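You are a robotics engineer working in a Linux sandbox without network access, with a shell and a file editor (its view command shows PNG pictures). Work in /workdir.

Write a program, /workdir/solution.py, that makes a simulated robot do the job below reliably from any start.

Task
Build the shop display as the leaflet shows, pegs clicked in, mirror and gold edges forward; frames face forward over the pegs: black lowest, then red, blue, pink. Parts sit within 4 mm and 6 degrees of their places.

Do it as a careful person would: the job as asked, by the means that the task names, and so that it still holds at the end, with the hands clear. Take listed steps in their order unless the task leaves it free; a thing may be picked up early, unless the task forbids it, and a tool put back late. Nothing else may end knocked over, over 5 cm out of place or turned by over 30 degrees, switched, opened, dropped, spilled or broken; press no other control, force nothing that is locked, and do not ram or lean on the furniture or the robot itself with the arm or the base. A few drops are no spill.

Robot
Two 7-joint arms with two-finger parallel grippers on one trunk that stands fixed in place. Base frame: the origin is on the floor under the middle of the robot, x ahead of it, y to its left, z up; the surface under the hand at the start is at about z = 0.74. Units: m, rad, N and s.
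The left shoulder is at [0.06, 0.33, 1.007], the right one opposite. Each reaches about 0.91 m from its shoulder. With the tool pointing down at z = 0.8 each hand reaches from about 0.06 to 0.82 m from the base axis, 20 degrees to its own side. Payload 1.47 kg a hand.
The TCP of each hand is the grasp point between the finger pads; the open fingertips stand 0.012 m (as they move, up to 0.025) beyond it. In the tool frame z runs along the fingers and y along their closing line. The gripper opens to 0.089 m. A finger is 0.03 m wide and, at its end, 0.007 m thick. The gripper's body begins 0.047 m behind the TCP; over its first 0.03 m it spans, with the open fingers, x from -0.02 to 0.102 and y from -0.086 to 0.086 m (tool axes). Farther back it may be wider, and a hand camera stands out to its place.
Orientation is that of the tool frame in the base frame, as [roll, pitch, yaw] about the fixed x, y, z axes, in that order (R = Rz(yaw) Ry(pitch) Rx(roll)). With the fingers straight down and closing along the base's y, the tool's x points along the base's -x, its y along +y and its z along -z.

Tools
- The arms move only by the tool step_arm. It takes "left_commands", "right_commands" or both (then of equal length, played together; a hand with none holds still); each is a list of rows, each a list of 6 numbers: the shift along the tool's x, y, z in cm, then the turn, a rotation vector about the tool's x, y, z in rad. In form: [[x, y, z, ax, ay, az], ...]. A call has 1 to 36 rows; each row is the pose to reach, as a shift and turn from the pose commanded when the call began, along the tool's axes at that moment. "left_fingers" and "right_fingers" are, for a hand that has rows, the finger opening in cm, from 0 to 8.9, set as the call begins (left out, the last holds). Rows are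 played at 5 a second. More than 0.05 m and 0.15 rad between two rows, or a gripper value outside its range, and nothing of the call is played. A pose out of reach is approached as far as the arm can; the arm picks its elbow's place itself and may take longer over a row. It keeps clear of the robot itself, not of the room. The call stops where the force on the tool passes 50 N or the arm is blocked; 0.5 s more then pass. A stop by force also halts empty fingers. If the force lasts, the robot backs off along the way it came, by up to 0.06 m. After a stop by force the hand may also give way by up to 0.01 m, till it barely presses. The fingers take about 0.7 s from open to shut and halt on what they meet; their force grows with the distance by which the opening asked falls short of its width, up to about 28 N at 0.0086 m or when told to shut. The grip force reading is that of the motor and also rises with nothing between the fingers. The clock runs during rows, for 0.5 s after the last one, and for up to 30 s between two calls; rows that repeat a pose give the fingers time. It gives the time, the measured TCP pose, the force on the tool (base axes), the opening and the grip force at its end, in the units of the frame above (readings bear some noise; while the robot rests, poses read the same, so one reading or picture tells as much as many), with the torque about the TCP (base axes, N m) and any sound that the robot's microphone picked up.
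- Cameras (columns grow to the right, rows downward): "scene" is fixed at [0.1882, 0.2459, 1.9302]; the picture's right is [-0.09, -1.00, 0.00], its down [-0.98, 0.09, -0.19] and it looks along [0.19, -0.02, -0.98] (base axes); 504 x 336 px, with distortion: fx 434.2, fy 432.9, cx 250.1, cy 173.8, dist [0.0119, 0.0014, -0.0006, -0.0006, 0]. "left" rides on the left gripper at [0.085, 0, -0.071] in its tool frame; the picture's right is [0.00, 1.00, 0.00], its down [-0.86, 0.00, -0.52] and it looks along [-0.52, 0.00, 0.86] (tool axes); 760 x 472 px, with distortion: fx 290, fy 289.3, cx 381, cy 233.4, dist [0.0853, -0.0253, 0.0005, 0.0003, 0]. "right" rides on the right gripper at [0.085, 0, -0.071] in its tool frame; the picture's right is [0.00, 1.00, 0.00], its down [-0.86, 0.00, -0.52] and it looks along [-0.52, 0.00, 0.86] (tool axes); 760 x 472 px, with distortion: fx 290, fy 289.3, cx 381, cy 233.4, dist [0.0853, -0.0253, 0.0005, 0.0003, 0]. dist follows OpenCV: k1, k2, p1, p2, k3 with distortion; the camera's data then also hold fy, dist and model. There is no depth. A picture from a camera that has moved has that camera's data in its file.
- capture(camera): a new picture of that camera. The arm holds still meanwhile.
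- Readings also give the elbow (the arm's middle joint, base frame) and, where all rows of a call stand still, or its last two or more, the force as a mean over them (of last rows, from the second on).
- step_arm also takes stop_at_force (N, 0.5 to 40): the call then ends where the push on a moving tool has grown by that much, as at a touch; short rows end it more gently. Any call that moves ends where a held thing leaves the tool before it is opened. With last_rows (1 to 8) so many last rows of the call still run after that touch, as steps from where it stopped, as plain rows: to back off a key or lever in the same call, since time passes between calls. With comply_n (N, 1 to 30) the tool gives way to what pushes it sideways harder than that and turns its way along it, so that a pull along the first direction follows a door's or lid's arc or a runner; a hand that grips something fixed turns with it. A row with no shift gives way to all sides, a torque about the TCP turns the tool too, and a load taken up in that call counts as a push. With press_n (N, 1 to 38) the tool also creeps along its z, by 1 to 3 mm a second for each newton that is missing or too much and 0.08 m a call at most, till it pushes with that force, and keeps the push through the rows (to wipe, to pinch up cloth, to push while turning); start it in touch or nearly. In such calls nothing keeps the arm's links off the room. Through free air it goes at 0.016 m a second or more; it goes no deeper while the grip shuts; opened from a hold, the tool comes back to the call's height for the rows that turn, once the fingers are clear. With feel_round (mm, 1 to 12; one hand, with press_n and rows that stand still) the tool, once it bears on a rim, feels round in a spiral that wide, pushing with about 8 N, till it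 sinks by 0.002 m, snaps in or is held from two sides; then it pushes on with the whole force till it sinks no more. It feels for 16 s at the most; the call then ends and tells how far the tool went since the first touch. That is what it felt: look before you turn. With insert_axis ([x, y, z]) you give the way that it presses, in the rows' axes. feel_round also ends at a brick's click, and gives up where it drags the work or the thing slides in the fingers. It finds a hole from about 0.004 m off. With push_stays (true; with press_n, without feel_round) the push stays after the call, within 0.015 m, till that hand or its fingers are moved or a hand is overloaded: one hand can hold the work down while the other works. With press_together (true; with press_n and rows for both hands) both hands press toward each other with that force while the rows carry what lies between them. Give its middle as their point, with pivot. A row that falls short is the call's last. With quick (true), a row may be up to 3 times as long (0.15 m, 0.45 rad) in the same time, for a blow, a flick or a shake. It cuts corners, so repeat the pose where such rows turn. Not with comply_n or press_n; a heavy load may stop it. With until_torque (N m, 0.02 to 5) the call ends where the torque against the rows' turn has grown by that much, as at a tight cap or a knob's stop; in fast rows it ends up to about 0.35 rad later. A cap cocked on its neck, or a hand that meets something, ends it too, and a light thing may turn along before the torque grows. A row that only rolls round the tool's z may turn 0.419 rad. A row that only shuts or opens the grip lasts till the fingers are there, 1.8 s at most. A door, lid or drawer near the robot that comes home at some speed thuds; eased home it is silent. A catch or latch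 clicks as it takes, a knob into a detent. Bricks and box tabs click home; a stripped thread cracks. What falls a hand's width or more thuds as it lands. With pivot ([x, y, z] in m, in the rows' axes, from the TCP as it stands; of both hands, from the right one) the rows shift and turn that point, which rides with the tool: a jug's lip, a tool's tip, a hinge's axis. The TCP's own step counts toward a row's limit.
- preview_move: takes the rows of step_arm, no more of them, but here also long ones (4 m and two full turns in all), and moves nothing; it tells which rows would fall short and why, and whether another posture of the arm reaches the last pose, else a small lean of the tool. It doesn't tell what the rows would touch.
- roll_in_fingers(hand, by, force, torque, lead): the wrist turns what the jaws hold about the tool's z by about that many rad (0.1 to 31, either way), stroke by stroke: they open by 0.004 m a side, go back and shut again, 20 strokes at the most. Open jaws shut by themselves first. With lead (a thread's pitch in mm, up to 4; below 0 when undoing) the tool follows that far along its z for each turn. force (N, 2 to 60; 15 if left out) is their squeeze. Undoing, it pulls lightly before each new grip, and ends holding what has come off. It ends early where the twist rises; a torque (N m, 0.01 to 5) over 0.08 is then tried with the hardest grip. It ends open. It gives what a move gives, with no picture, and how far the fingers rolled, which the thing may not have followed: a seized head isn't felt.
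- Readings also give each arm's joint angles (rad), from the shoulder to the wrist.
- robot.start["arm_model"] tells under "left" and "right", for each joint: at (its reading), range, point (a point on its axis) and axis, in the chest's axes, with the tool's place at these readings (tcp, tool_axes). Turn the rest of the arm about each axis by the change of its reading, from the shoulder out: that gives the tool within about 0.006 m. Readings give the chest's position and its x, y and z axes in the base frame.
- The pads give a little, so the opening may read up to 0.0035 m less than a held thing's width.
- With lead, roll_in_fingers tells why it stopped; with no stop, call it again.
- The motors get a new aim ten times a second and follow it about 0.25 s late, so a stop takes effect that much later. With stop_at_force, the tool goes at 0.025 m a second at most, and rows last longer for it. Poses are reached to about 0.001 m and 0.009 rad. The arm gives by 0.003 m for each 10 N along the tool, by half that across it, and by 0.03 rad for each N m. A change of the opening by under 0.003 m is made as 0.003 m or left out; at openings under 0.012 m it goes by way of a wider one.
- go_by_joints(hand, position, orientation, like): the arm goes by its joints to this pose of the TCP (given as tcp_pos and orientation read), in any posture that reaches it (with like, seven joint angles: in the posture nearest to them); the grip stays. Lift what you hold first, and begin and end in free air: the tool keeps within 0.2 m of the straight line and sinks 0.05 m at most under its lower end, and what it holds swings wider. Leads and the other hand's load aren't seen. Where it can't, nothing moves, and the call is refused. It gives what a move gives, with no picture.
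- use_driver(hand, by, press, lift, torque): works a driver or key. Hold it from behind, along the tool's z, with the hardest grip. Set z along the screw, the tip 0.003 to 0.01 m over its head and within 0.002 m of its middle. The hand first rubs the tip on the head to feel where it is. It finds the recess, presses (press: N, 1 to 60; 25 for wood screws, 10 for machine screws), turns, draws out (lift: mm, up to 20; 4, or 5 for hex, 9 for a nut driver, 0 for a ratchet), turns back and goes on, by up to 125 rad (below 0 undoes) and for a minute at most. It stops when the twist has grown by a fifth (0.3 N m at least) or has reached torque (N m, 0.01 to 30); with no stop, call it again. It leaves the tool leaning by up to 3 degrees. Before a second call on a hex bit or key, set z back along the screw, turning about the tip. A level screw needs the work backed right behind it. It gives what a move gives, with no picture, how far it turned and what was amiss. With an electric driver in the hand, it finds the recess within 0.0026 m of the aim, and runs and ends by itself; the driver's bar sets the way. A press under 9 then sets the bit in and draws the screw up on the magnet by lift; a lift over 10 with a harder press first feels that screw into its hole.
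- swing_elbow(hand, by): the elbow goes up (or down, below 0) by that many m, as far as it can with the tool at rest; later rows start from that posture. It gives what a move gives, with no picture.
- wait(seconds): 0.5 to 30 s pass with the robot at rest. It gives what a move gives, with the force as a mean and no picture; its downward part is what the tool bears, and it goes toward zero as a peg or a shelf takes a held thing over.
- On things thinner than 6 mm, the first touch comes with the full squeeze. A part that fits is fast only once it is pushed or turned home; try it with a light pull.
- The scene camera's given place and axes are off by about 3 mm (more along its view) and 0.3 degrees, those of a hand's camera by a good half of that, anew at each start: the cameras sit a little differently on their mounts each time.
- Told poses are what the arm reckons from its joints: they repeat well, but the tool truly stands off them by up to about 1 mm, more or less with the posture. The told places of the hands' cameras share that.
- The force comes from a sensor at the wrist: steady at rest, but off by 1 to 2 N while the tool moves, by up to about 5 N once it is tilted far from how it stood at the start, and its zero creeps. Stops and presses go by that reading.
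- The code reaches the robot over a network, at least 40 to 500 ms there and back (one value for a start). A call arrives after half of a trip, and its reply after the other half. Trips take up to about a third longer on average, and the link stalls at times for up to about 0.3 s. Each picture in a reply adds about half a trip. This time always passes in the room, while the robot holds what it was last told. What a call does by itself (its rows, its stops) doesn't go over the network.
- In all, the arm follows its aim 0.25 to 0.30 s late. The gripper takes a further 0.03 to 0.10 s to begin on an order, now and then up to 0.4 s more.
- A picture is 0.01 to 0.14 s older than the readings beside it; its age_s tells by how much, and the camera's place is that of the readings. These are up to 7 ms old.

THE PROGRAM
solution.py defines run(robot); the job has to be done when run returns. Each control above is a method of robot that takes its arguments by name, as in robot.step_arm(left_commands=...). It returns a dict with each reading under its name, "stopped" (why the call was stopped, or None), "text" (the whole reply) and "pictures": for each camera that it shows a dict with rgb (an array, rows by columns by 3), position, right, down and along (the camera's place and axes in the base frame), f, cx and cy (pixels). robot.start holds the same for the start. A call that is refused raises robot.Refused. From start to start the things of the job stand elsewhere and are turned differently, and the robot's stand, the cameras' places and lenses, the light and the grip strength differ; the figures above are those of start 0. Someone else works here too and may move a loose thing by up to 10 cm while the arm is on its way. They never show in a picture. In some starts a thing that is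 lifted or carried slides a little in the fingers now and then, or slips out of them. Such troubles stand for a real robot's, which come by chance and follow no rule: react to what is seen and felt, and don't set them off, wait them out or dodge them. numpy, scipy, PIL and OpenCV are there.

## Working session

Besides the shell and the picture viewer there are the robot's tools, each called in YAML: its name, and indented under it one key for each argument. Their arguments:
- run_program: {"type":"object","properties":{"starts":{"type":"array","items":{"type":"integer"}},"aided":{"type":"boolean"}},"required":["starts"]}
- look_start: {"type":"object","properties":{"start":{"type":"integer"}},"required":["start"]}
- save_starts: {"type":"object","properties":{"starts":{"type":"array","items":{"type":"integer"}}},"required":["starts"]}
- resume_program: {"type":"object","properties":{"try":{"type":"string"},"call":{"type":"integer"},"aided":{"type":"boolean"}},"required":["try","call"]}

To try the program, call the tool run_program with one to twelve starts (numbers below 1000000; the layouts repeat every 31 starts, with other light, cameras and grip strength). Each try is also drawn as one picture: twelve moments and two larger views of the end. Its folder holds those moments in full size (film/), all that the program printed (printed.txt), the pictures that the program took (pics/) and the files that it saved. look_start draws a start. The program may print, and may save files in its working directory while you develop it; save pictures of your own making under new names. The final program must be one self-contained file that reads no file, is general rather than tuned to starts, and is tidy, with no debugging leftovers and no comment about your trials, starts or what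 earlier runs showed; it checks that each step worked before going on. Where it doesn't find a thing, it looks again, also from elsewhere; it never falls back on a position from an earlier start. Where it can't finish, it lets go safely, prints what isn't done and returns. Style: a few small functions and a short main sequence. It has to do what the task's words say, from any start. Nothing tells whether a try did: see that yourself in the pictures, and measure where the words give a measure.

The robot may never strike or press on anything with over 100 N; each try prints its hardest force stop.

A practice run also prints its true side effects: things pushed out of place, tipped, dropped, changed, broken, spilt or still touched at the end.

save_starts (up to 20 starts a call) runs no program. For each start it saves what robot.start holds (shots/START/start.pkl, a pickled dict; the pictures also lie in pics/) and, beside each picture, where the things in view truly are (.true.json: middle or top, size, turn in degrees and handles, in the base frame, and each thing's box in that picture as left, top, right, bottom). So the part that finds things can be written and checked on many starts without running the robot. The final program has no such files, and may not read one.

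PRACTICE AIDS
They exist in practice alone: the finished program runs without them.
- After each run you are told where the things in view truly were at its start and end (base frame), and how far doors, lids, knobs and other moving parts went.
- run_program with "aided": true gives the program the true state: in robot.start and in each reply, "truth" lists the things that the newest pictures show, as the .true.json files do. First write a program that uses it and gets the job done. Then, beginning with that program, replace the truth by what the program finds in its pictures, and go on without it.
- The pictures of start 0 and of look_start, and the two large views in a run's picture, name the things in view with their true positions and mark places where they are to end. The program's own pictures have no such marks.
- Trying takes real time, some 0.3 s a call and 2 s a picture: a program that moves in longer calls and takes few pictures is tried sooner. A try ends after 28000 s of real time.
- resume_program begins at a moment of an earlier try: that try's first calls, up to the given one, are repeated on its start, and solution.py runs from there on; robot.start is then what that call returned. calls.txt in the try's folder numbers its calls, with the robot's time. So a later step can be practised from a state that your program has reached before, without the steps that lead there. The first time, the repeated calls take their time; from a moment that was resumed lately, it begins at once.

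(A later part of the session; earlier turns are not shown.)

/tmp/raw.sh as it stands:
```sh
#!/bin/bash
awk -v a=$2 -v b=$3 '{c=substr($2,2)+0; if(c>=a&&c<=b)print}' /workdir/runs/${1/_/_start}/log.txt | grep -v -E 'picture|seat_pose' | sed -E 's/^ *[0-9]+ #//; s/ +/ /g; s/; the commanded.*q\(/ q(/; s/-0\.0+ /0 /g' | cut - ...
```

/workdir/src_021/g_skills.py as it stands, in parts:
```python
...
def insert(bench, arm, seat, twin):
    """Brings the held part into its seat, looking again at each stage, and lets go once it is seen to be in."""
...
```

```bash
cd /workdir && python dev/lg.py 021_4 38 75 | grep -v 'fit share' | cut -c1-210; echo; python dev/lg.py 021_4 136 156 2| cut -c1-200; grep -c 'straighten' runs/021_*/log.txt | tr '\n' ' '; grep -c 'go_b' runs/021_*/log.txt | tr '\n' ' '
```

```text
38   sits_right seat side panel (78 9 8) side panel@(458 317 823)
38     track plinth@(469 239 750) 0.004 0.62 of 79 moved (0.8 0.5 0.3) (0 0 0) = 1 (470 240 740) yaw 91.4 tilt 0 | e-t (1.0 1.0 0.3) yaw 91.0 tilt 0
38    0.84 of 198 moved (1.4 0.4 0.1) (0 -0.1 -0.1)
38    misfit 0.21 (0 -0.3 -0.6) (0 -0.2 -0.1) = 1 (459 318 748) yaw 91.3 tilt 0.2 | e-t (0.4 0.8 -0.1) yaw -179.0 tilt 0
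38 bring seat side panel (-78 9 8)
38  best_plan side panel@(511 401 819) = plan 8.0 left grasp at(0 100 140) z(1.00 0.00 0.00) x(0.00 0.00 -1.00) w22
38  take_hold side panel@(511 401 819) left grasp at(0 100 140) z(1.00 0.00 0.00) x(0.00 0.00 -1.00) w22
38   park right
38   move left (606 440 934) yaw -44.0 tilt 90 0.034 step l n=33  -> (606.0 440.6 933.7) F(1.5 -1.8 -0.3) w12.1  step l n=2 fingers=3.4 -> (606.0 440.7 933.7) F(1.5 -1.7 -0.3) w34.1
41   track side panel@(511 401 819) 0.66 of 49 moved (-0.2 -0.9 0.2) (0 0 -0.2) = 1 (510 401 744) yaw -81.8 tilt 0 | e-t (0.4 -0.5 0.2) yaw 8.0 tilt 0
42   step l n=11 saf=6 -> (606.1 437.6 884.6) F(1.6 -1.4 -0.2) w34.1
43   track side panel@(510 401 819) 0.51 of 63 moved (-0.1 0.5 0) (0 0 -0.3) = 1 (510 401 744) yaw -82.1 tilt 0 | e-t (0.3 0 0.2) yaw 8.0 tilt 0
43   close_on left side panel@(510 401 819) step l n=2 fingers=0 -> (606.0 437.6 884.9) F(1.7 -1.5 0.1) w22.0 step l n=6  -> (606.1 437.5 924.7) F(1.5 -1.7 -1.6) w22.0
45  insert left seat side panel (-78 9 8) 
45   park right
45   straighten left
45   move left (364 136 927) yaw 178.7 tilt 90.0 step l n=19  -> (419.5 193.8 1015.2) F(0.5 -0.7 -0.9) w22.0  step l n=18  -> (364.1 137.1 926.6) F(-1.0 -0.3 0.7) w22.0 
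47   track_held left
48    look_at 0.284
48     move right (523 67 1007) yaw -50.4 tilt 148.3 step r n=23  -> (523.1 67.5 1007.9) F(-0.4 -0.3 0.1) w88.9 
50    0.64 of 210 moved (-0.1 0.9 -0.1) (0.6 0.4 0.0)
50    park right
50     move right (300 -620 1120) yaw -96.7 tilt 180.0 step r n=23  -> (299.0 -619.5 1119.5) F(-0.5 0.1 -0.1) w88.9  =  (463 164 786) yaw 91.5 tilt 0.7 | e-t (0.4 2.5 0.8) yaw -179.0 tilt 0
51    track plinth@(470 240 750) 0.004 0.76 of 204 moved (0.3 3.9 0.0) (0 0 0.0) = 1 (470 244 740) yaw 91.5 tilt 0 | e-t (1.3 4.9 0.0) yaw 91.0 tilt 0
51   misfit 11.80 (-2.3 -0.2 37.7) (0.4 -0.6 0)
52   step l n=5 saf=5 -> (363.1 139.6 905.9) F(-0.6 -0.4 0.7) w22.0
52   track_held left 0
53    track plinth@(470 244 750) 0.004 0.00 of 0 moved (0 0 0.0) (0 0 0) = 0 (470 244 740) yaw 91.5 tilt 0 | e-t (1.3 4.9 0.0) yaw 91.0 tilt 0
53    track plinth@(470 244 750) 0.05 0.00 of 0 moved (0 0 0.0) (0 0 0) = 0 (470 244 740) yaw 91.5 tilt 0 | e-t (1.3 4.9 0.0) yaw 91.0 tilt 0
53   misfit 5.22 (-1.7 0.8 16.6) (0 0 -0.3)
54   step l n=4  -> (363.1 139.4 927.0) F(-0.4 -0.6 0.5) w22.0
54   park left
54    move left (450 360 1200) yaw -43.9 tilt 180.0 step l n=18  -> (450.2 360.6 1200.5) F(0 -0.3 -1.3) w22.0 
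55   seek plinth@(470 244 750)
55    look_at 0.312
55     move right (426 213 973) yaw 3.3 tilt 156.9 step r n=27  -> (426.3 213.5 972.7) F(-0.5 -0.5 0.0) w88.9 
57    look_at 0.312
57     move right (313 201 910) yaw 119.6 tilt 133.8 step r n=22  -> (313.2 200.7 910.5) F(-0.1 0 0.1) w88.9 
59    find share 0.59 of 392
59    look_at 0.33
59     move right (435 161 1009) yaw -35.8 tilt 152.1 step r n=28  -> (434.9 161.3 1009.1) F(-0.5 -0.2 -0.1) w88.9 
61    look_at 0.33
61     move right (335 231 988) yaw 150.5 tilt 150.9 step r n=33  -> (335.1 231.2 988.6) F(-0.4 -0.2 -0.1) w88.9 
63    track plinth@(469 240 750) 0.56 of 502 moved (0.5 1.6 -0.1) (0 0 -0.5) = 1 (470 242 740) yaw 91.4 tilt 0 | e-t (0.9 3.0 -0.1) yaw 91.0 tilt 0
63   park right
63    move right (300 -620 1120) yaw 42.0 tilt 180.0 step r n=28  -> (299.7 -620.4 1119.7) F(0 -0.2 0.1) w88.9 
64   move left (363 139 927) yaw -73.3 tilt 90.5 step l n=18  -> (363.3 139.6 926.8) F(-0.8 -0.4 1.0) w22.0 
65   track_held left
66    look_at 0.284
66     move right (487 8 1028) yaw -20.3 tilt 142.2 step r n=20  -> (487.3 8.5 1028.7) F(-0.1 -0.1 -0.1) w88.9 
68    0.66 of 196 moved (0.1 2.1 0.8) (0.4 0.1 0.2)
68    park right
68     move right (300 -620 1120) yaw -58.6 tilt 180.0 step r n=20  -> (299.9 -619.6 1119.9) F(-0.3 -0.2 0.2) w88.9  =  (462 167 786) yaw 91.5 tilt 0.5 | e-t (0.6 2.0 1.0) yaw -178.0 tilt 1
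69    track plinth@(470 242 750) 0.004 0.77 of 215 moved (0.2 2.0 0.0) (0 0 0.0) = 1 (470 244 740) yaw 91.4 tilt 0 | e-t (1.1 5.0 0.0) yaw 91.0 tilt 0
69   misfit 11.84 (0 0.3 37.9) (0.3 -0.4 0.1)
70   step l n=5 saf=5 -> (363.5 140.3 905.2) F(-1.0 -0.4 0.9) w22.0
70   track_held left 0
71    track plinth@(470 244 750) 0.004 0.00 of 0 moved (0 0 0.0) (0 0 0) = 0 (470 244 740) yaw 91.4 tilt 0 | e-t (1.1 5.0 0.0) yaw 91.0 tilt 0
71    track plinth@(470 244 750) 0.05 0.00 of 0 moved (0 0 0.0) (0 0 0) = 0 (470 244 740) yaw 91.4 tilt 0 | e-t (1.1 5.0 0.0) yaw 91.0 tilt 0
71   misfit 5.18 (-1.4 -0.4 16.5) (-0.5 0 -0.2)
72   step l n=4  -> (362.9 140.1 926.6) F(-1.0 -0.5 1.1) w22.0
72   park left
72    move left (450 360 1200) yaw -42.4 tilt 180.0 step l n=18  -> (449.7 360.7 1200.1) F(-0.3 -0.4 -1.3) w22.0 
73   seek plinth@(470 244 750)
73    look_at 0.312
73     move right (480 220 978) yaw 60.4 tilt 165.1 step r n=27  -> (480.2 220.2 978.6) F(-0.4 -0.1 0.2) w88.9 
75    look_at 0.312
75     move right (368 235 963) yaw 124.4 tilt 156.5

136   TROUBLE the side panel does not go into its place
136 empty_hands
136  put_down left (510 401 744) yaw -82.1 tilt 0.0
136   park right
137   move left (607 437 921) yaw 94.6 tilt 91.1
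138   track_held left
143   step l n=7 saf=3 -> (607.3 438.0 903.6) F(1.4 -1.6 0.0) M(04 06 -0.23) w22.0 STOP7 touch
144   step l n=9 saf=3 -> (607.2 438.0 903.6) F(1.4 -1.6 0.2) M(05 07 -0.23) w22.0 STOP3 touch
144   let_go left
147   track side panel@(511 401 836)
147 seek side panel@(511 401 836)
147  look_at 0.312
147   park right
147   straighten left
147   move left (553 349 972) yaw 90.2 tilt 154.7
149  look_at 0.312
149   park right
149   straighten left
149   move left (403 358 961) yaw 120.4 tilt 149.0
151  find share 0.83 of 240
151  look_at 0.284
151   park right
151   straighten left
151   move left (509 300 960) yaw -31.8 tilt 139.3
153  look_at 0.284
153   park right
153   move left (562 426 1012) yaw 11.7 tilt 174.8
155  track side panel@(506 433 822) 0.85 of 265 moved (0.1 0 0.6) (0 0.1 -0.1) = 1 (511 400 756) yaw -81.9 tilt 26.6 | e-t (-0.3 0.3 0.1) yaw 8.0 tilt 26
155 bring seat side panel (-78 9 8)
155  best_plan side panel@(506 433 823) = plan 0 left grasp at(0 20 78) z(0.00 00 -1.00) x(0.00 -1.00 0.00) w5
155  take_hold side panel@(506 433 823) left grasp at(0 20 78) z(0.00 00 -1.00) x(0.00 -1.00 0.00) w5
155   park right
155   move left (522 461 872) yaw -171.7 tilt 153.4 0.017
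155    TROUBLE the left hand found no way
155   park left
156   move left (522 461 872) yaw -171.7 tilt 153.4 0.017
156    TROUBLE the left hand found no way
156 empty_hands
156 bring seat side panel (-78 9 8)
156  best_plan side panel@(506 433 823) = plan 2.1 left grasp at(0 20 78) z(0.00 0.37 -0.93) x(0.00 -0.93 -0.37) w5
156  take_hold side panel@(506 433 823) left grasp at(0 20 78) z(0.00 0.37 -0.93) x(0.00 -0.93 -0.37) w5
156   park right
156   move left (517 462 876) yaw -161.5 tilt 145.8 0.017
runs/021_start0/log.txt:15 runs/021_start1/log.txt:19 runs/021_start13/log.txt:6 runs/021_start17/log.txt:11 runs/021_start18/log.txt:7 runs/021_start21/log.txt:6 runs/021_start22/log.txt:20 runs/021_start3/log.txt:8 runs/021_start4/log.txt:11 runs/021_start5/log.txt:9 runs/021_start8/log.txt:5 runs/021_start9/log.txt:10 runs/021_start0/log.txt:5 runs/021_start1/log.txt:4 runs/021_start13/log.txt:4 runs/021_start17/log.txt:4 runs/021_start18/log.txt:5 runs/021_start21/log.txt:4 runs/021_start22/log.txt:8 runs/021_start3/log.txt:6 runs/021_start4/log.txt:4 runs/021_start5/log.txt:7 runs/021_start8/log.txt:4 runs/021_start9/log.txt:5 
```

```bash
cd /workdir && python dev/lg.py 021_21 462 545 | grep -v -E 'fit share|park|straighten|track plinth|bear|n=[12]  ->' | cut -c1-180 | head -90
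```

```text
462    step r n=2 fingers=0 -> (530.4 -71.2 796.7) F(0 0.7 0.8) w4.1
463  step r n=6  -> (530.6 -71.2 837.0) F(0.1 0.5 0.3) w0.0
463  TROUBLE the name plate slipped out of the fingers
463 empty_hands
463 seek name plate@(531 -71 757)
463  look_at 0.312
463   move right (486 -61 975) yaw 6.0 tilt 159.9 step r n=7  -> (530.7 -71.4 837.5) F(-0.2 0.5 0.4) M(09 02 0.01) w0 STOP1 the held thing left the tool
465    wait r n=0 seconds=1 -> (530.7 -71.4 837.5) F(-0.1 0.5 0.3) w0.0
466    TROUBLE the right hand found no way
466    move right (300 -620 1120) yaw -53.6 tilt 180.0 step r n=21  -> (299.7 -619.7 1120.4) F(0.2 0.6 0.5) w0 
467   move right (486 -61 975) yaw 6.0 tilt 159.9 step r n=20  -> (485.5 -60.4 975.4) F(0 0.6 0.6) w0 
469  look_at 0.312
469   move right (541 -205 946) yaw -124.2 tilt 151.0 step r n=24  -> (541.2 -204.2 946.0) F(-0.3 -0.2 0.3) w0 
471  find share 0.88 of 69
471  look_at 0.203
471   move right (582 -144 838) yaw -159.5 tilt 131.4 step r n=12  -> (581.1 -144.0 838.0) F(-0.7 -1.0 0.4) w0 
473  look_at 0.203
473   move right (471 -0 894) yaw 78.5 tilt 147.2 step r n=20  -> (500 -80.6 980.9) F(0 0.6 0.3) w0  step r n=19  -> (471.0 0.2 894.2) F(0 1.5 1.0) w0 
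476  track name plate@(531 -70 762) 0.84 of 81 moved (-0.3 -0.3 0.2) (-0.3 -0.2 -0.1) = 1 (531 -70 746) yaw 178.1 tilt 0.4 | e-t (0.6 -0.9 -0.4) yaw -2.0 tilt 0
476 bring seat name plate (0 -116 10)
476  best_plan name plate@(531 -70 763) = plan 4.9 right grasp at(0 0 30) z(0.00 0.00 -1.00) x(-1.00 0.00 00) w4
476  take_hold name plate@(531 -70 763) right grasp at(0 0 30) z(0.00 0.00 -1.00) x(-1.00 0.00 00) w4
476   move right (531 -71 847) yaw -1.9 tilt 179.6 0.016 step r n=19  -> (530.7 -71.1 846.2) F(0 0.4 0.6) w0  step r n=2 fingers=1.6 -> (530.6 -71.0 846.4) F(0 0.6 0.5) w16.0
479   track name plate@(531 -70 763) 0.78 of 42 moved (-0.3 -0.3 -1.2) (1.0 -0.6 0.1) = 1 (530 -70 744) yaw 178.2 tilt 1.6 | e-t (0.3 -1.2 -1.7) yaw -2.0 tilt 0
480   step r n=11 saf=6 -> (530.4 -71.1 795.5) F(0.2 0.6 0.6) w16.0
481   track name plate@(530 -70 761) 0.68 of 38 moved (1.2 -0.4 1.5) (-1.0 -0.5 -0.4) = 1 (532 -71 746) yaw 177.8 tilt 1.2 | e-t (1.5 -1.7 -0.1) yaw -2.0 tilt 0
481   close_on right name plate@(531 -71 763) step r n=2 fingers=0 -> (530.1 -70.8 795.4) F(0.3 0.6 0.5) w4.1 step r n=6  -> (529.8 -70.9 835.3) F(0 0.3 0.0) w4.1
483  insert right seat name plate (0 -116 10) 
483   move right (345 149 836) yaw 89.0 tilt 180.0 step r n=20  -> (344.8 149.7 835.5) F(0.1 0.6 0.4) w4.1 
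484   track_held right
485   misfit 11.15 (-1.2 -1.1 35.6) (0.4 -0.5 -0.1)
486   step r n=5 saf=5 -> (346.6 148.2 814.9) F(0 0.5 0.4) w4.1
486   track_held right 0
487   misfit 4.65 (0 0.6 14.9) (-0.1 0.1 0.1)
487   work_in right name plate (346 148 800) yaw 89.0 tilt 179.5 0.0018
488    step r n=15 saf=3.5 -> (345.9 147.9 806.2) F(0.5 0.5 0.3) M(-0.12 0.00 0.04) w4.1 STOP11 touch
489    step r n=13 saf=3.5 -> (346.3 151.3 808.6) F(0.3 0.3 1.5) M(03 0.03 0.01) w4.1 STOP9 touch
490    step r n=17 saf=3.5 -> (345.8 147.0 807.2) F(1.3 2.7 0.8) M(0.00 03 0.03) w4.1 STOP14 touch
491    step r n=14 saf=3.5 -> (345.5 147.5 803.5) F(0.8 0.6 1.4) M(07 07 0.03) w4.1 STOP13 touch
496   track_held right 0
497   misfit 1.15 (0.8 -0.1 3.6) (0.4 0.1 0.1)
497   track_held right 1
498    look_at 0.203
498     move left (409 287 908) yaw 3.9 tilt 135.7 step l n=17  -> (407.2 287.8 906.9) F(2.3 -0.7 -0.1) w18.7 
500    0.65 of 55 moved (0 2.2 2.8) (1.3 -0.2 -0.1)
500     move left (300 620 1120) yaw 4.5 tilt 180.0 step l n=14  -> (300.2 619.3 1121.8) F(1.4 -0.2 0.2) w19.0  =  (346 150 755) yaw -91.0 tilt 1.5 | e-t (1.6 0.4 1.1) yaw 89.0 til
501   misfit 1.88 (0.5 2.6 5.4) (0.5 1.4 0.2)
502   step r n=6  -> (345.3 147.1 836.0) F(0 0.3 0.7) w4.1
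502   move right (343 149 834) yaw 89.0 tilt 178.9 step r n=5  -> (342.8 148.6 834.3) F(0 0.4 0.4) w4.1
503   track_held right
504    look_at 0.203
504     move left (422 289 951) yaw 12.8 tilt 138.9 step l n=13  -> (420.5 288.7 950.0) F(2.2 -0.5 0.2) w19.0 
506    0.78 of 79 moved (-0.1 1.1 0.9) (0.7 0.1 -0.1)
506     move left (300 620 1120) yaw 23.7 tilt 180.0 step l n=13  -> (299.6 620 1121.7) F(1.2 -0.2 0.3) w19.0  =  (343 151 787) yaw -91.2 tilt 0.7 | e-t (1.6 1.9 1.8) yaw 89.0 tilt
507   misfit 11.56 (-2.3 -0.5 36.9) (0 0.7 -0.1)
508   step r n=5 saf=5 -> (343.4 146.3 812.5) F(0.2 0.7 0.7) w4.1
508   track_held right 0
509   misfit 4.63 (2.5 -2.9 14.3) (-0.4 -1.7 -0.1)
509   work_in right name plate (346 148 798) yaw 89.1 tilt 179.7 0.003
510    step r n=19 saf=3.5 -> (346.3 147.9 803.7) F(0 0.4 1.4) M(-0.10 0.00 0.02) w4.1 STOP16 touch
511    step r n=14 saf=3.5 -> (346.0 146.4 808.3) F(0.3 2.3 0.8) M(05 0.01 0.02) w4.1 STOP7 touch
512    step r n=18 saf=3.5 -> (346.3 149.0 807.2) F(0.5 0.5 0.5) M(-0.10 0.00 0.03) w4.1 STOP12 touch
513    step r n=18 saf=3.5 -> (346.0 147.9 803.4) F(0.1 0.3 1.1) M(-0.10 0.02 0.00) w4.1 STOP15 touch
517   track_held right 0
518   misfit 1.54 (-0.3 0.2 4.9) (0.1 0.4 0.5)
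518   track_held right 1
519    look_at 0.203
519     move left (423 270 945) yaw -88.2 tilt 131.6 step l n=22  -> (421.6 269.3 944.1) F(2.0 -0.4 0.2) w19.0 
521    0.68 of 59 moved (0 0.9 1.4) (0.4 0.1 0.0)
521     move left (300 620 1120) yaw -94.9 tilt 180.0 step l n=14  -> (301.8 620.7 1123.0) F(1.2 -0.3 0.5) w19.0  =  (346 149 755) yaw -90.7 tilt 0.8 | e-t (1.1 0.1 1.3) yaw 89.0 t
522   misfit 1.88 (0.5 1.8 5.7) (0 0.8 0.3)
523   step r n=6  -> (345.4 147.0 834.6) F(0 0.3 0.2) w4.1
523   move right (344 148 834) yaw 89.1 tilt 179.6 step r n=5  -> (343.2 147.9 834.3) F(0.1 0.5 0.5) w4.1
524   track_held right
525    look_at 0.203
525     move left (211 113 946) yaw 166.1 tilt 142.9 step l n=28  -> (208.8 113.6 944.2) F(1.8 -1.8 -1.4) w19.0 
527    0.83 of 80 moved (0.1 -0.7 -1.0) (-0.4 -0.3 0)
527     move left (300 620 1120) yaw -78.4 tilt 180.0 step l n=29  -> (302.3 619.3 1121.8) F(1.2 0.1 0.1) w19.0  =  (343 148 785) yaw -90.8 tilt 0.6 | e-t (1.3 -0.7 0.1) yaw 89.0 t
528   misfit 10.98 (-0.6 -2.5 35.0) (0.2 -0.5 0.2)
529   step r n=5 saf=5 -> (345.8 147.8 813.8) F(0 0.4 0.5) w4.1
529   track_held right 0
530   misfit 4.34 (0.6 0 13.9) (0.1 -0.3 -0.2)
530   work_in right name plate (346 148 800) yaw 89.0 tilt 179.5 0.0013
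531    step r n=15 saf=3.5 -> (346.4 147.4 806.0) F(0.1 0.5 0.4) M(09 0.04 0.01) w4.1 STOP12 touch
532    step r n=13 saf=3.5 -> (346.2 149.7 808.5) F(0.1 0.4 0.3) M(-0.11 0.04 0.02) w4.1 STOP8 touch
533    step r n=16 saf=3.5 -> (346.0 147.6 803.7) F(0.7 0.4 1.3) M(09 05 0.07) w4.1 STOP15 touch
538   track_held right 0
539   misfit 1.46 (0.5 0.2 4.6) (0.2 -0.7 0.0)
539   track_held right 1
540    look_at 0.203
```

```bash
cd /workdir && /tmp/raw.sh 021_21 487 522 | grep -E 'step|est-true.*yaw 8|bear' | grep -v 'n=[0-9][0-9] ->' | sed 's/stopped in.*//' | cut -c1-150 | head -40; echo; /tmp/raw.sh 021_0 422 490 | grep -E 'plan |stop_at|est-true.*yaw -?[89].*|misfit' | grep -v 'tilt 0.0 |' | sed 's/stopped in.*//' | cut -c1-150 | head -50; OMP_NUM_THREADS=1 python dev/rp.py 021_21 500.0 521.0
```

```text
487 = (347 148 764) yaw -90.9 tilt 0.2 | est-true (1.5 -1.9 -2.3) yaw 89.0 tilt 0
488 step r n=15 stop_at_force=3.5 -> (345.9 147.9 806.2) F(0.5 0.5 0.3) M(-0.12 0.00 0.04) w4.1 
489 step r n=13 stop_at_force=3.5 -> (346.3 151.3 808.6) F(0.3 0.3 1.5) M(-0.03 0.03 0.01) w4.1 
490 step r n=17 stop_at_force=3.5 -> (345.8 147.0 807.2) F(1.3 2.7 0.8) M(0.00 -0.03 0.03) w4.1 
491 step r n=14 stop_at_force=3.5 -> (345.5 147.5 803.5) F(0.8 0.6 1.4) M(-0.07 -0.07 0.03) w4.1 
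491 bear right 5.6
492 step r n=1 -> (345.6 147.8 803.5) F(-0.3 -0.7 4.4) w4.1 
493 step r n=1 -> (345.6 147.7 803.5) F(-0.4 0.1 5.5) w4.1 
493 bear right 1
494 step r n=1 -> (345.4 147.3 803.5) F(2.1 1.8 2.3) w4.1 
495 step r n=1 -> (345.5 147.4 803.5) F(0.5 0.4 3.4) w4.1 
496 step r n=1 -> (345.5 147.4 803.5) F(0.8 0.8 1.3) w4.1 
497 = (346 147 752) yaw -90.8 tilt 0.4 | est-true (1.6 -1.8 -1.6) yaw 89.0 tilt 1
501 = (346 150 755) yaw -91.0 tilt 1.5 | est-true (1.6 0.4 1.1) yaw 89.0 tilt 0
502 step r n=6 -> (345.3 147.1 836.0) F(0.0 0.3 0.7) w4.1 
503 step r n=5 -> (342.8 148.6 834.3) F(0.0 0.4 0.4) w4.1 
507 = (343 151 787) yaw -91.2 tilt 0.7 | est-true (1.6 1.9 1.8) yaw 89.0 tilt 1
508 step r n=5 stop_at_force=5 -> (343.4 146.3 812.5) F(0.2 0.7 0.7) w4.1 
509 = (343 145 763) yaw -91.1 tilt 1.7 | est-true (1.2 -1.1 0.1) yaw 89.0 tilt 2
510 step r n=19 stop_at_force=3.5 -> (346.3 147.9 803.7) F(0.0 0.4 1.4) M(-0.10 0.00 0.02) w4.1 
511 step r n=14 stop_at_force=3.5 -> (346.0 146.4 808.3) F(0.3 2.3 0.8) M(-0.05 0.01 0.02) w4.1 
512 step r n=18 stop_at_force=3.5 -> (346.3 149.0 807.2) F(0.5 0.5 0.5) M(-0.10 0.00 0.03) w4.1 
513 step r n=18 stop_at_force=3.5 -> (346.0 147.9 803.4) F(0.1 0.3 1.1) M(-0.10 0.02 0.00) w4.1 
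513 bear right 5.6
514 step r n=1 -> (346.0 148.0 803.4) F(-0.9 -1.4 4.7) w4.1 
515 step r n=1 -> (345.9 147.9 803.3) F(0.6 0.3 4.9) w4.1 
515 bear right 1
516 step r n=1 -> (346.0 147.9 803.4) F(-0.1 0.8 3.6) w4.1 
517 step r n=1 -> (346.0 147.4 803.4) F(0.2 1.2 2.8) w4.1 
518 = (346 148 754) yaw -90.7 tilt 0.4 | est-true (1.1 -0.8 -0.2) yaw 89.0 tilt 0
522 = (346 149 755) yaw -90.7 tilt 0.8 | est-true (1.1 0.1 1.3) yaw 89.0 tilt 0

422 misfit 0.21 (-0.4 0.3 0.4) (0.3 0.3 -0.3)
422 = 1 (622 200 965) yaw -90.4 tilt 0.4 | est-true (-0.1 -0.6 0.7) yaw -91.0 tilt 0
422 best_plan name plate@(545 -25 763)
422 = plan 4.9 right grasp at(0 0 30) z(0.00 0.00 -1.00) x(1.00 0.00 0.00) w4 cpu 0.1
427 step r n=11 stop_at_force=6 -> (544.0 -26.1 796.5) F(-0.9 -0.1 -0.5) w15.6 
432 = (396 200 787) yaw -90.3 tilt 0.3 | est-true (-0.7 0.6 -0.5) yaw -90.0 tilt 0
432 misfit 11.50 (1.5 0.3 36.8) (0.2 0.2 -0.3)
433 step r n=5 stop_at_force=5 -> (396.4 201.9 816.2) F(-1.0 -0.4 -0.5) w3.9 
434 = (397 201 765) yaw -89.8 tilt 0.4 | est-true (-0.4 0.5 -0.6) yaw -90.0 tilt 0
434 misfit 4.96 (-1.1 0.3 15.8) (0.2 -0.3 0.4)
435 step r n=16 stop_at_force=3.5 -> (396.9 200.9 804.6) F(-1.1 0.1 0.3) M(0.09 -0.15 0.03) w3.9 
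440 = (397 201 754) yaw -90.3 tilt 0.4 | est-true (-0.4 0.9 -0.4) yaw -90.0 tilt 0
440 misfit 1.27 (-0.3 0.2 4.0) (-0.2 0.4 -0.2)
444 = (397 200 754) yaw -90.3 tilt 0.2 | est-true (-0.4 0.5 0.0) yaw -90.0 tilt 0
444 misfit 1.38 (0.5 0.2 4.4) (-0.2 0 -0.2)
447 = (397 201 785) yaw -90.2 tilt 0.6 | est-true (-0.5 1.0 -0.7) yaw -90.0 tilt 1
447 misfit 11.06 (-0.9 0.3 35.4) (0.6 0.2 -0.4)
448 step r n=5 stop_at_force=5 -> (395.4 199.9 815.5) F(-0.8 -0.4 -0.5) w3.9 
449 = (395 200 764) yaw -89.4 tilt 0.4 | est-true (-0.6 1.0 -0.7) yaw -89.0 tilt 0
449 misfit 4.59 (0.5 -0.6 14.7) (0.1 0.4 0.5)
450 step r n=16 stop_at_force=3.5 -> (396.5 201.2 804.6) F(-1.2 -0.5 0.2) M(0.04 -0.13 0.03) w3.9 
456 = (397 201 753) yaw -90.0 tilt 0.1 | est-true (-0.5 0.9 -0.6) yaw -90.0 tilt 0
456 misfit 1.22 (-0.4 0.3 3.9) (0.1 0 0.0)
460 = (397 200 754) yaw -90.1 tilt 0.4 | est-true (-0.4 0.4 0.0) yaw -90.0 tilt 0
460 misfit 1.30 (-0.7 0.5 4.1) (0.2 -0.4 -0.0)
463 = (396 199 786) yaw -90.1 tilt 0.2 | est-true (0.3 0.2 0.3) yaw -90.0 tilt 0
463 misfit 11.50 (1.4 0.0 36.8) (0.2 0.0 -0.2)
464 step r n=5 stop_at_force=5 -> (396.3 201.4 814.4) F(-0.9 -0.5 -0.6) w3.9 
465 = (396 201 764) yaw -89.6 tilt 0.1 | est-true (-0.6 1.2 -0.2) yaw -89.0 tilt 0
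465 misfit 4.51 (-0.6 -0.1 14.4) (0.0 0.1 0.6)
466 step r n=15 stop_at_force=3.5 -> (396.1 200.9 804.6) F(-1.1 -0.6 -0.1) M(0.07 -0.15 0.03) w3.9 
473 = (396 200 754) yaw -90.2 tilt 0.1 | est-true (-0.1 1.2 -0.2) yaw -90.0 tilt 0
473 misfit 1.38 (0.6 -0.1 4.4) (0.1 0.1 -0.3)
477 = (396 199 755) yaw -90.3 tilt 0.8 | est-true (-1.1 0.1 1.2) yaw -90.0 tilt 0
477 misfit 1.54 (-0.2 0.2 4.9) (0.0 -0.8 -0.3)
483 = (397 198 783) yaw -90.2 tilt 0.1 | est-true (-0.4 -0.8 1.2) yaw -90.0 tilt 1
483 misfit 10.42 (0.6 0.4 33.3) (0.1 -0.1 -0.3)
484 step r n=4 stop_at_force=5 -> (395.0 199.9 817.3) F(-0.8 -0.2 -0.7) w3.9 
485 = (395 201 762) yaw -89.7 tilt 1.1 | est-true (-0.9 1.4 -0.6) yaw -89.0 tilt 1
485 misfit 4.06 (0.4 -1.0 12.9) (-0.2 1.1 0.5)
486 step r n=18 stop_at_force=3.5 -> (396.4 201.3 804.5) F(-1.5 -1.2 2.1) w3.9 
```

View /workdir/view/a.png

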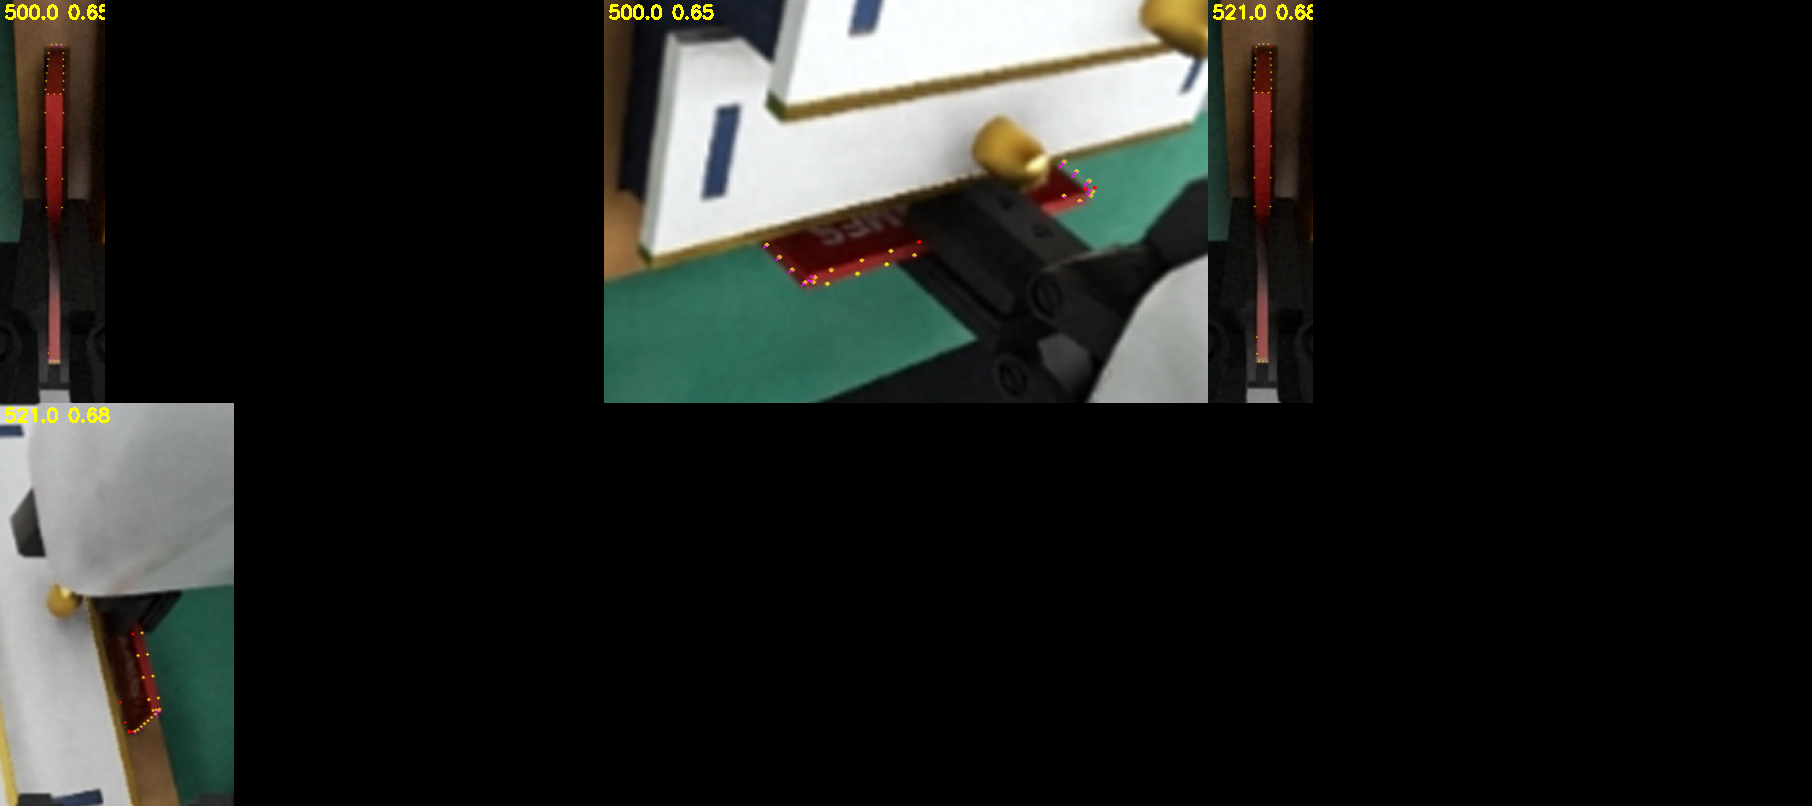

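```bash
cd /workdir && for s in 0 1 3 5 8 9 13 17 18 21; do echo "$s: $(awk '/insert .* name plate/{f=1} /confirm seat name|empty_hands/{f=0} f' runs/021_start$s/log.txt | grep -E 'work_in|force=3.5' | sed -E 's/.*work_in (\w)\w+ name plate \(\S+ \S+ (\S+)\) yaw (\S+) tilt (\S+).*/[\1 home \2 t\4]/; s/.*-> \((\S+) \S+ (\S+)\) F\S+ \S+ \S+( M\(.*\))? w.*/\2\3/' | head -12 | tr '\n' ' ')"; done; grep -h -A1 'best_plan name' runs/021_*/log.txt | grep 'plan [0-9]' | cut -c14-110 | sort | uniq -c | sort -rn | head -5; python - <<'E'
import sys; sys.path.insert(0,'/workdir/dev'); from rp import *
r=Run('021_21'); ims=[cv2.imread(r.pic(c))[::-1,::-1] for c in (500,521)]
r=Run('021_0'); print([k for k in r.files if 440<int(k.split('_')[0])<480]); ims+=[cv2.imread(r.pic(c))[::-1,::-1] for c in (443,459)]
cv2.imwrite('view/a.png',np.vstack([np.hstack(ims[:2]),np.hstack(ims[2:])]))
E
```

```text
0: [r home 800 t179.9] 804.6 M(0.09 -0.15 0.03) [r home 801 t179.6] 804.6 M(0.04 -0.13 0.03) [r home 800 t179.6] 804.6 M(0.07 -0.15 0.03) [r home 804 t179.8] 804.5 
1: [r home 803 t179.6] 808.6 M(-0.05 -0.22 0.00) 811.2 M(-0.04 -0.22 -0.02) 809.0 M(0.04 -0.23 0.00) 804.3 M(-0.04 -0.27 -0.01) 
3: [r home 801 t179.9] 804.2 M(0.03 0.10 -0.03) 
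5: [r home 801 t179.5] 804.7 M(-0.03 -0.04 0.01) [r home 802 t179.4] 804.6 M(0.04 -0.05 0.00) 
8: [r home 802 t179.6] 803.8 M(-0.02 0.04 0.01) 
9: [r home 802 t179.1] 803.8 M(-0.14 -0.12 -0.05) 
13: [r home 803 t179.4] 803.9 M(0.02 -0.03 0.01) 
17: [r home 802 t179.6] 808.2 M(0.19 0.00 0.00) 809.9 M(0.20 -0.01 -0.01) 804.4 M(0.13 0.00 0.00) 
18: [l home 803 t179.3] 808.6 M(0.04 -0.07 0.01) 810.3 M(0.02 -0.08 0.03) 810.6 M(0.01 -0.04 0.02) 803.6 M(0.06 -0.05 0.03) 
21: [r home 800 t179.5] 806.2 M(-0.12 0.00 0.04) 808.6 M(-0.03 0.03 0.01) 807.2 M(0.00 -0.03 0.03) 803.5 M(-0.07 -0.07 0.03) [r home 798 t179.7] 803.7 M(-0.10 0.00 0.02) 808.3 M(-0.05 0.01 0.02) 807.2 M(-0.10 0.00 0.03) 803.4 M(-0.10 0.02 0.00) [r home 800 t179.5] 806.0 M(-0.09 0.04 0.01) 
      9  = plan 4.9 right grasp at(0 0 30) z(0.00 0.00 -1.00) x(1.00 0.00 0.00) w4 cpu 0.1
      1  = plan 4.9 right grasp at(0 0 30) z(0.00 0.00 -1.00) x(-1.00 0.00 -0.00) w4 cpu 0.1
      1  = plan 4.9 left grasp at(0 0 30) z(0.00 0.00 -1.00) x(1.00 0.00 0.00) w4 cpu 0.1
      1  = plan 4.9 left grasp at(0 0 30) z(0.00 0.00 -1.00) x(-1.00 0.00 -0.00) w4 cpu 0.1
['441_right', '443_left', '447_right', '449_right', '456_right', '457_right', '459_left', '463_right', '465_right', '473_right', '474_right', '476_left']
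```

View /workdir/view/a.png

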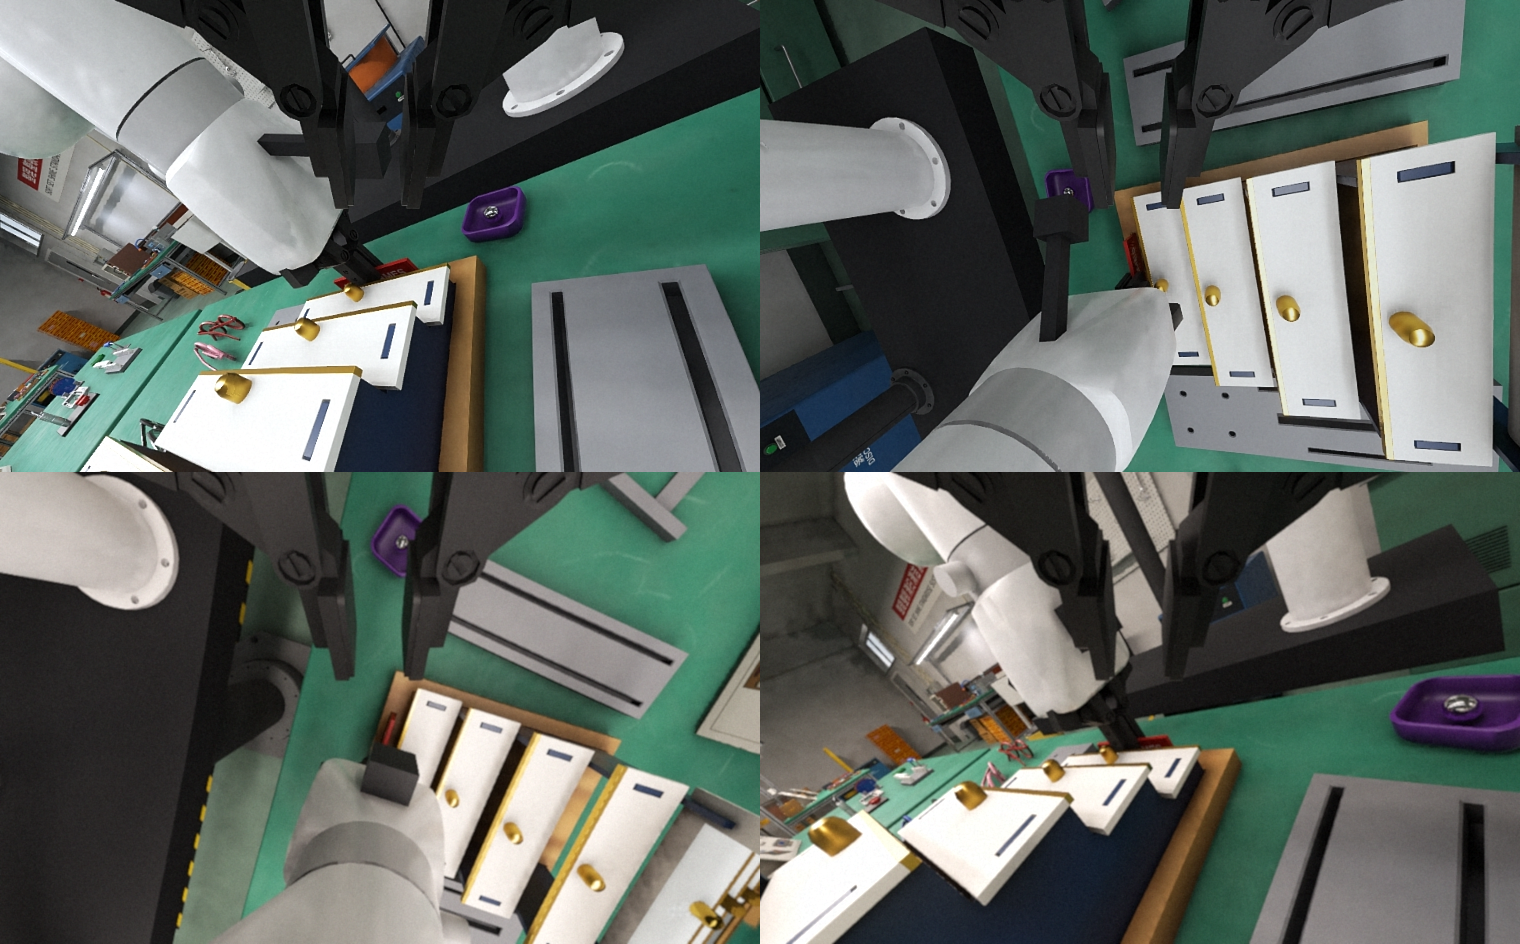

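```bash
cd /workdir && python dev/lg.py 021_22 54 104 | grep -v -E 'fit share|park|straighten|go_b|move (left|right) \(300' | cut -c1-200 | head -50
```

```text
54    track plinth@(454 128 749) 0.004 0.62 of 49 moved (0.8 0.5 -0.1) (0 0 0.3) = 1 (455 128 740) yaw 89.2 tilt 0 | e-t (-0.5 0.5 -0.1) yaw 89.0 tilt 0
54   misfit 5.26 (-0.5 1.4 16.8) (-0.1 0.2 0)
54   work_in left side panel (387 51 858) yaw -1.0 tilt 158.0 0.0018
55    step l n=18 saf=3.5 -> (387.6 50.8 866.9) F(-0.4 -0.1 0.0) M(05 0.02 0.05) w4.8 STOP12 touch
56    step l n=17 saf=3.5 -> (385.1 52.1 868.3) F(-0.1 -0.3 0.1) M(03 07 01) w4.8 STOP10 touch
57    step l n=18 saf=3.5 -> (389.4 51.0 862.7) F(-0.2 0.1 0.3) M(03 -0.10 0.03) w4.8 STOP15 touch
57    bear left 8.4
58     step l n=2  -> (388.4 50.8 861.6) F(-0.4 0.3 2.9) w5.1
59     step l n=1  -> (387.4 51.3 859.4) F(-1.0 -1.1 2.5) w5.1
60     step l n=1  -> (387.7 50.8 858.8) F(-2.1 -0.1 7.1) w5.1
61     step l n=1  -> (387.7 50.8 858.8) F(-1.0 0.2 7.9) w5.1
61    bear left 1
62     step l n=2  -> (386.9 51.0 858.6) F(0.6 -0.7 1.0) w5.1
62   track_held left 0
63    track plinth@(455 128 750) 0.004 0.69 of 36 moved (0.1 -0.1 0) (0 0 0.0) = 1 (455 128 740) yaw 89.2 tilt 0 | e-t (-0.3 0.4 0) yaw 89.0 tilt 0
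63   misfit 0.79 (-0.7 2.2 1.0) (-0.6 0 -0.1)
63   let_go left step l n=2 fingers=1.2 -> (387.0 51.0 858.5) F(0.2 -0.1 0.2) w12.0 step l n=5  -> (387.0 51.2 908.8) F(0.2 0.2 0.0) w12.0
66  confirm seat side panel (-78 9 8) side panel@(442 50 824)
66   look_at 0.284
66    move left (494 194 929) yaw 69.8 tilt 132.1 step l n=15  -> (493.9 194.6 929.3) F(-0.2 0.3 0.0) w12.0 
68   sits_right seat side panel (-78 9 8) side panel@(442 50 824)
68     track plinth@(455 128 750) 0.004 0.64 of 207 moved (-0.1 -1.4 -0.6) (0 0 -0.4) = 1 (455 127 739) yaw 88.7 tilt 0 | e-t (-0.4 -1.1 -0.6) yaw 89.0 tilt 0
68    0.61 of 214 moved (3.4 0.1 2.8) (-0.1 -1.8 0.0)
68    misfit 2.41 (0.6 -2.3 4.3) (-2.4 0.1 0.3) = 0 (449 50 752) yaw 89.0 tilt 2.4 | e-t (-0.1 -0.1 -2.2) yaw 179.0 tilt 3
68   look_at 0.284
68    move left (462 206 942) yaw 113.5 tilt 134.6 step l n=11  -> (460.7 206.8 941.7) F(0.3 0.5 -0.1) w12.0 
70   look_at 0.284
70    move left (305 -18 954) yaw -68.8 tilt 134.5 step l n=30  -> (304.5 -17.8 954.4) F(0.1 0 -1.1) w12.0 
72   sits_right seat side panel (-78 9 8) side panel@(446 50 827)
72     track plinth@(455 127 749) 0.004 0.69 of 330 moved (0.2 0.5 -0.4) (0 0 0.1) = 1 (455 127 740) yaw 88.9 tilt 0 | e-t (-0.3 -0.6 -0.4) yaw 89.0 tilt 0
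72    0.60 of 276 moved (0.4 0.5 0.4) (0 -0.5 -0.2)
72    misfit 2.75 (0.9 -2.3 4.5) (-3.0 0.1 -0.1) = 0 (450 50 752) yaw 88.8 tilt 2.9 | e-t (0.3 0.4 -1.8) yaw 179.0 tilt 3
72   TROUBLE the side panel does not sit right
72 empty_hands
72 seek side panel@(446 50 827)
72  look_at 0.312
72   move left (416 6 977) yaw 28.6 tilt 156.9 step l n=20  -> (415.8 5.8 977.9) F(-0.1 -0.2 -0.4) w12.0 
74  look_at 0.312
74   move left (568 105 935) yaw 26.4 tilt 152.3 step l n=13  -> (566.9 104.5 935.5) F(0 0 0.5) w12.0 
76  find share 0.44 of 266
76  look_at 0.284
76   move left (354 154 984) yaw 110.9 tilt 157.2 step l n=17  -> (352.9 155.1 984.5) F(-0.4 0 -0.2) w12.0 
78  look_at 0.284
78   move left (294 -18 986) yaw -49.2 tilt 148.6 step l n=28  -> (293.4 -17.7 986.1) F(0 -0.1 -0.6) w12.0 
80  track side panel@(343 58 818) 0.05 of 307 moved (3.8 -0.2 -1.6) (0 0.2 0.3) = 0 (351 65 744) yaw -93.1 tilt 7.9 | e-t (-102.8 7.7 -10.7) yaw 179.0 tilt 3
80  overview
81   move right (420 -275 1100) yaw 0 tilt 157.1 0.089 step r n=16  -> (419.4 -274.4 1099.3) F(-0.8 -0.5 -0.2) w88.8 
83   move right (660 -163 1100) yaw 0 tilt 142.8 0.089 step r n=10  -> (659.7 -161.3 1099.7) F(-1.2 -0.5 0.2) w88.8 
85   move right (660 59 1100) yaw 0 tilt 142.8 0.089 step r n=10  -> (658.0 60.1 1099.1) F(-1.3 -1.0 0.3) w88.8 
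87   move right (420 -110 1100) yaw 0 tilt 157.1 0.089 step r n=11  -> (420.9 -110.6 1099.5) F(-0.5 -0.3 0.0) w88.8 
```

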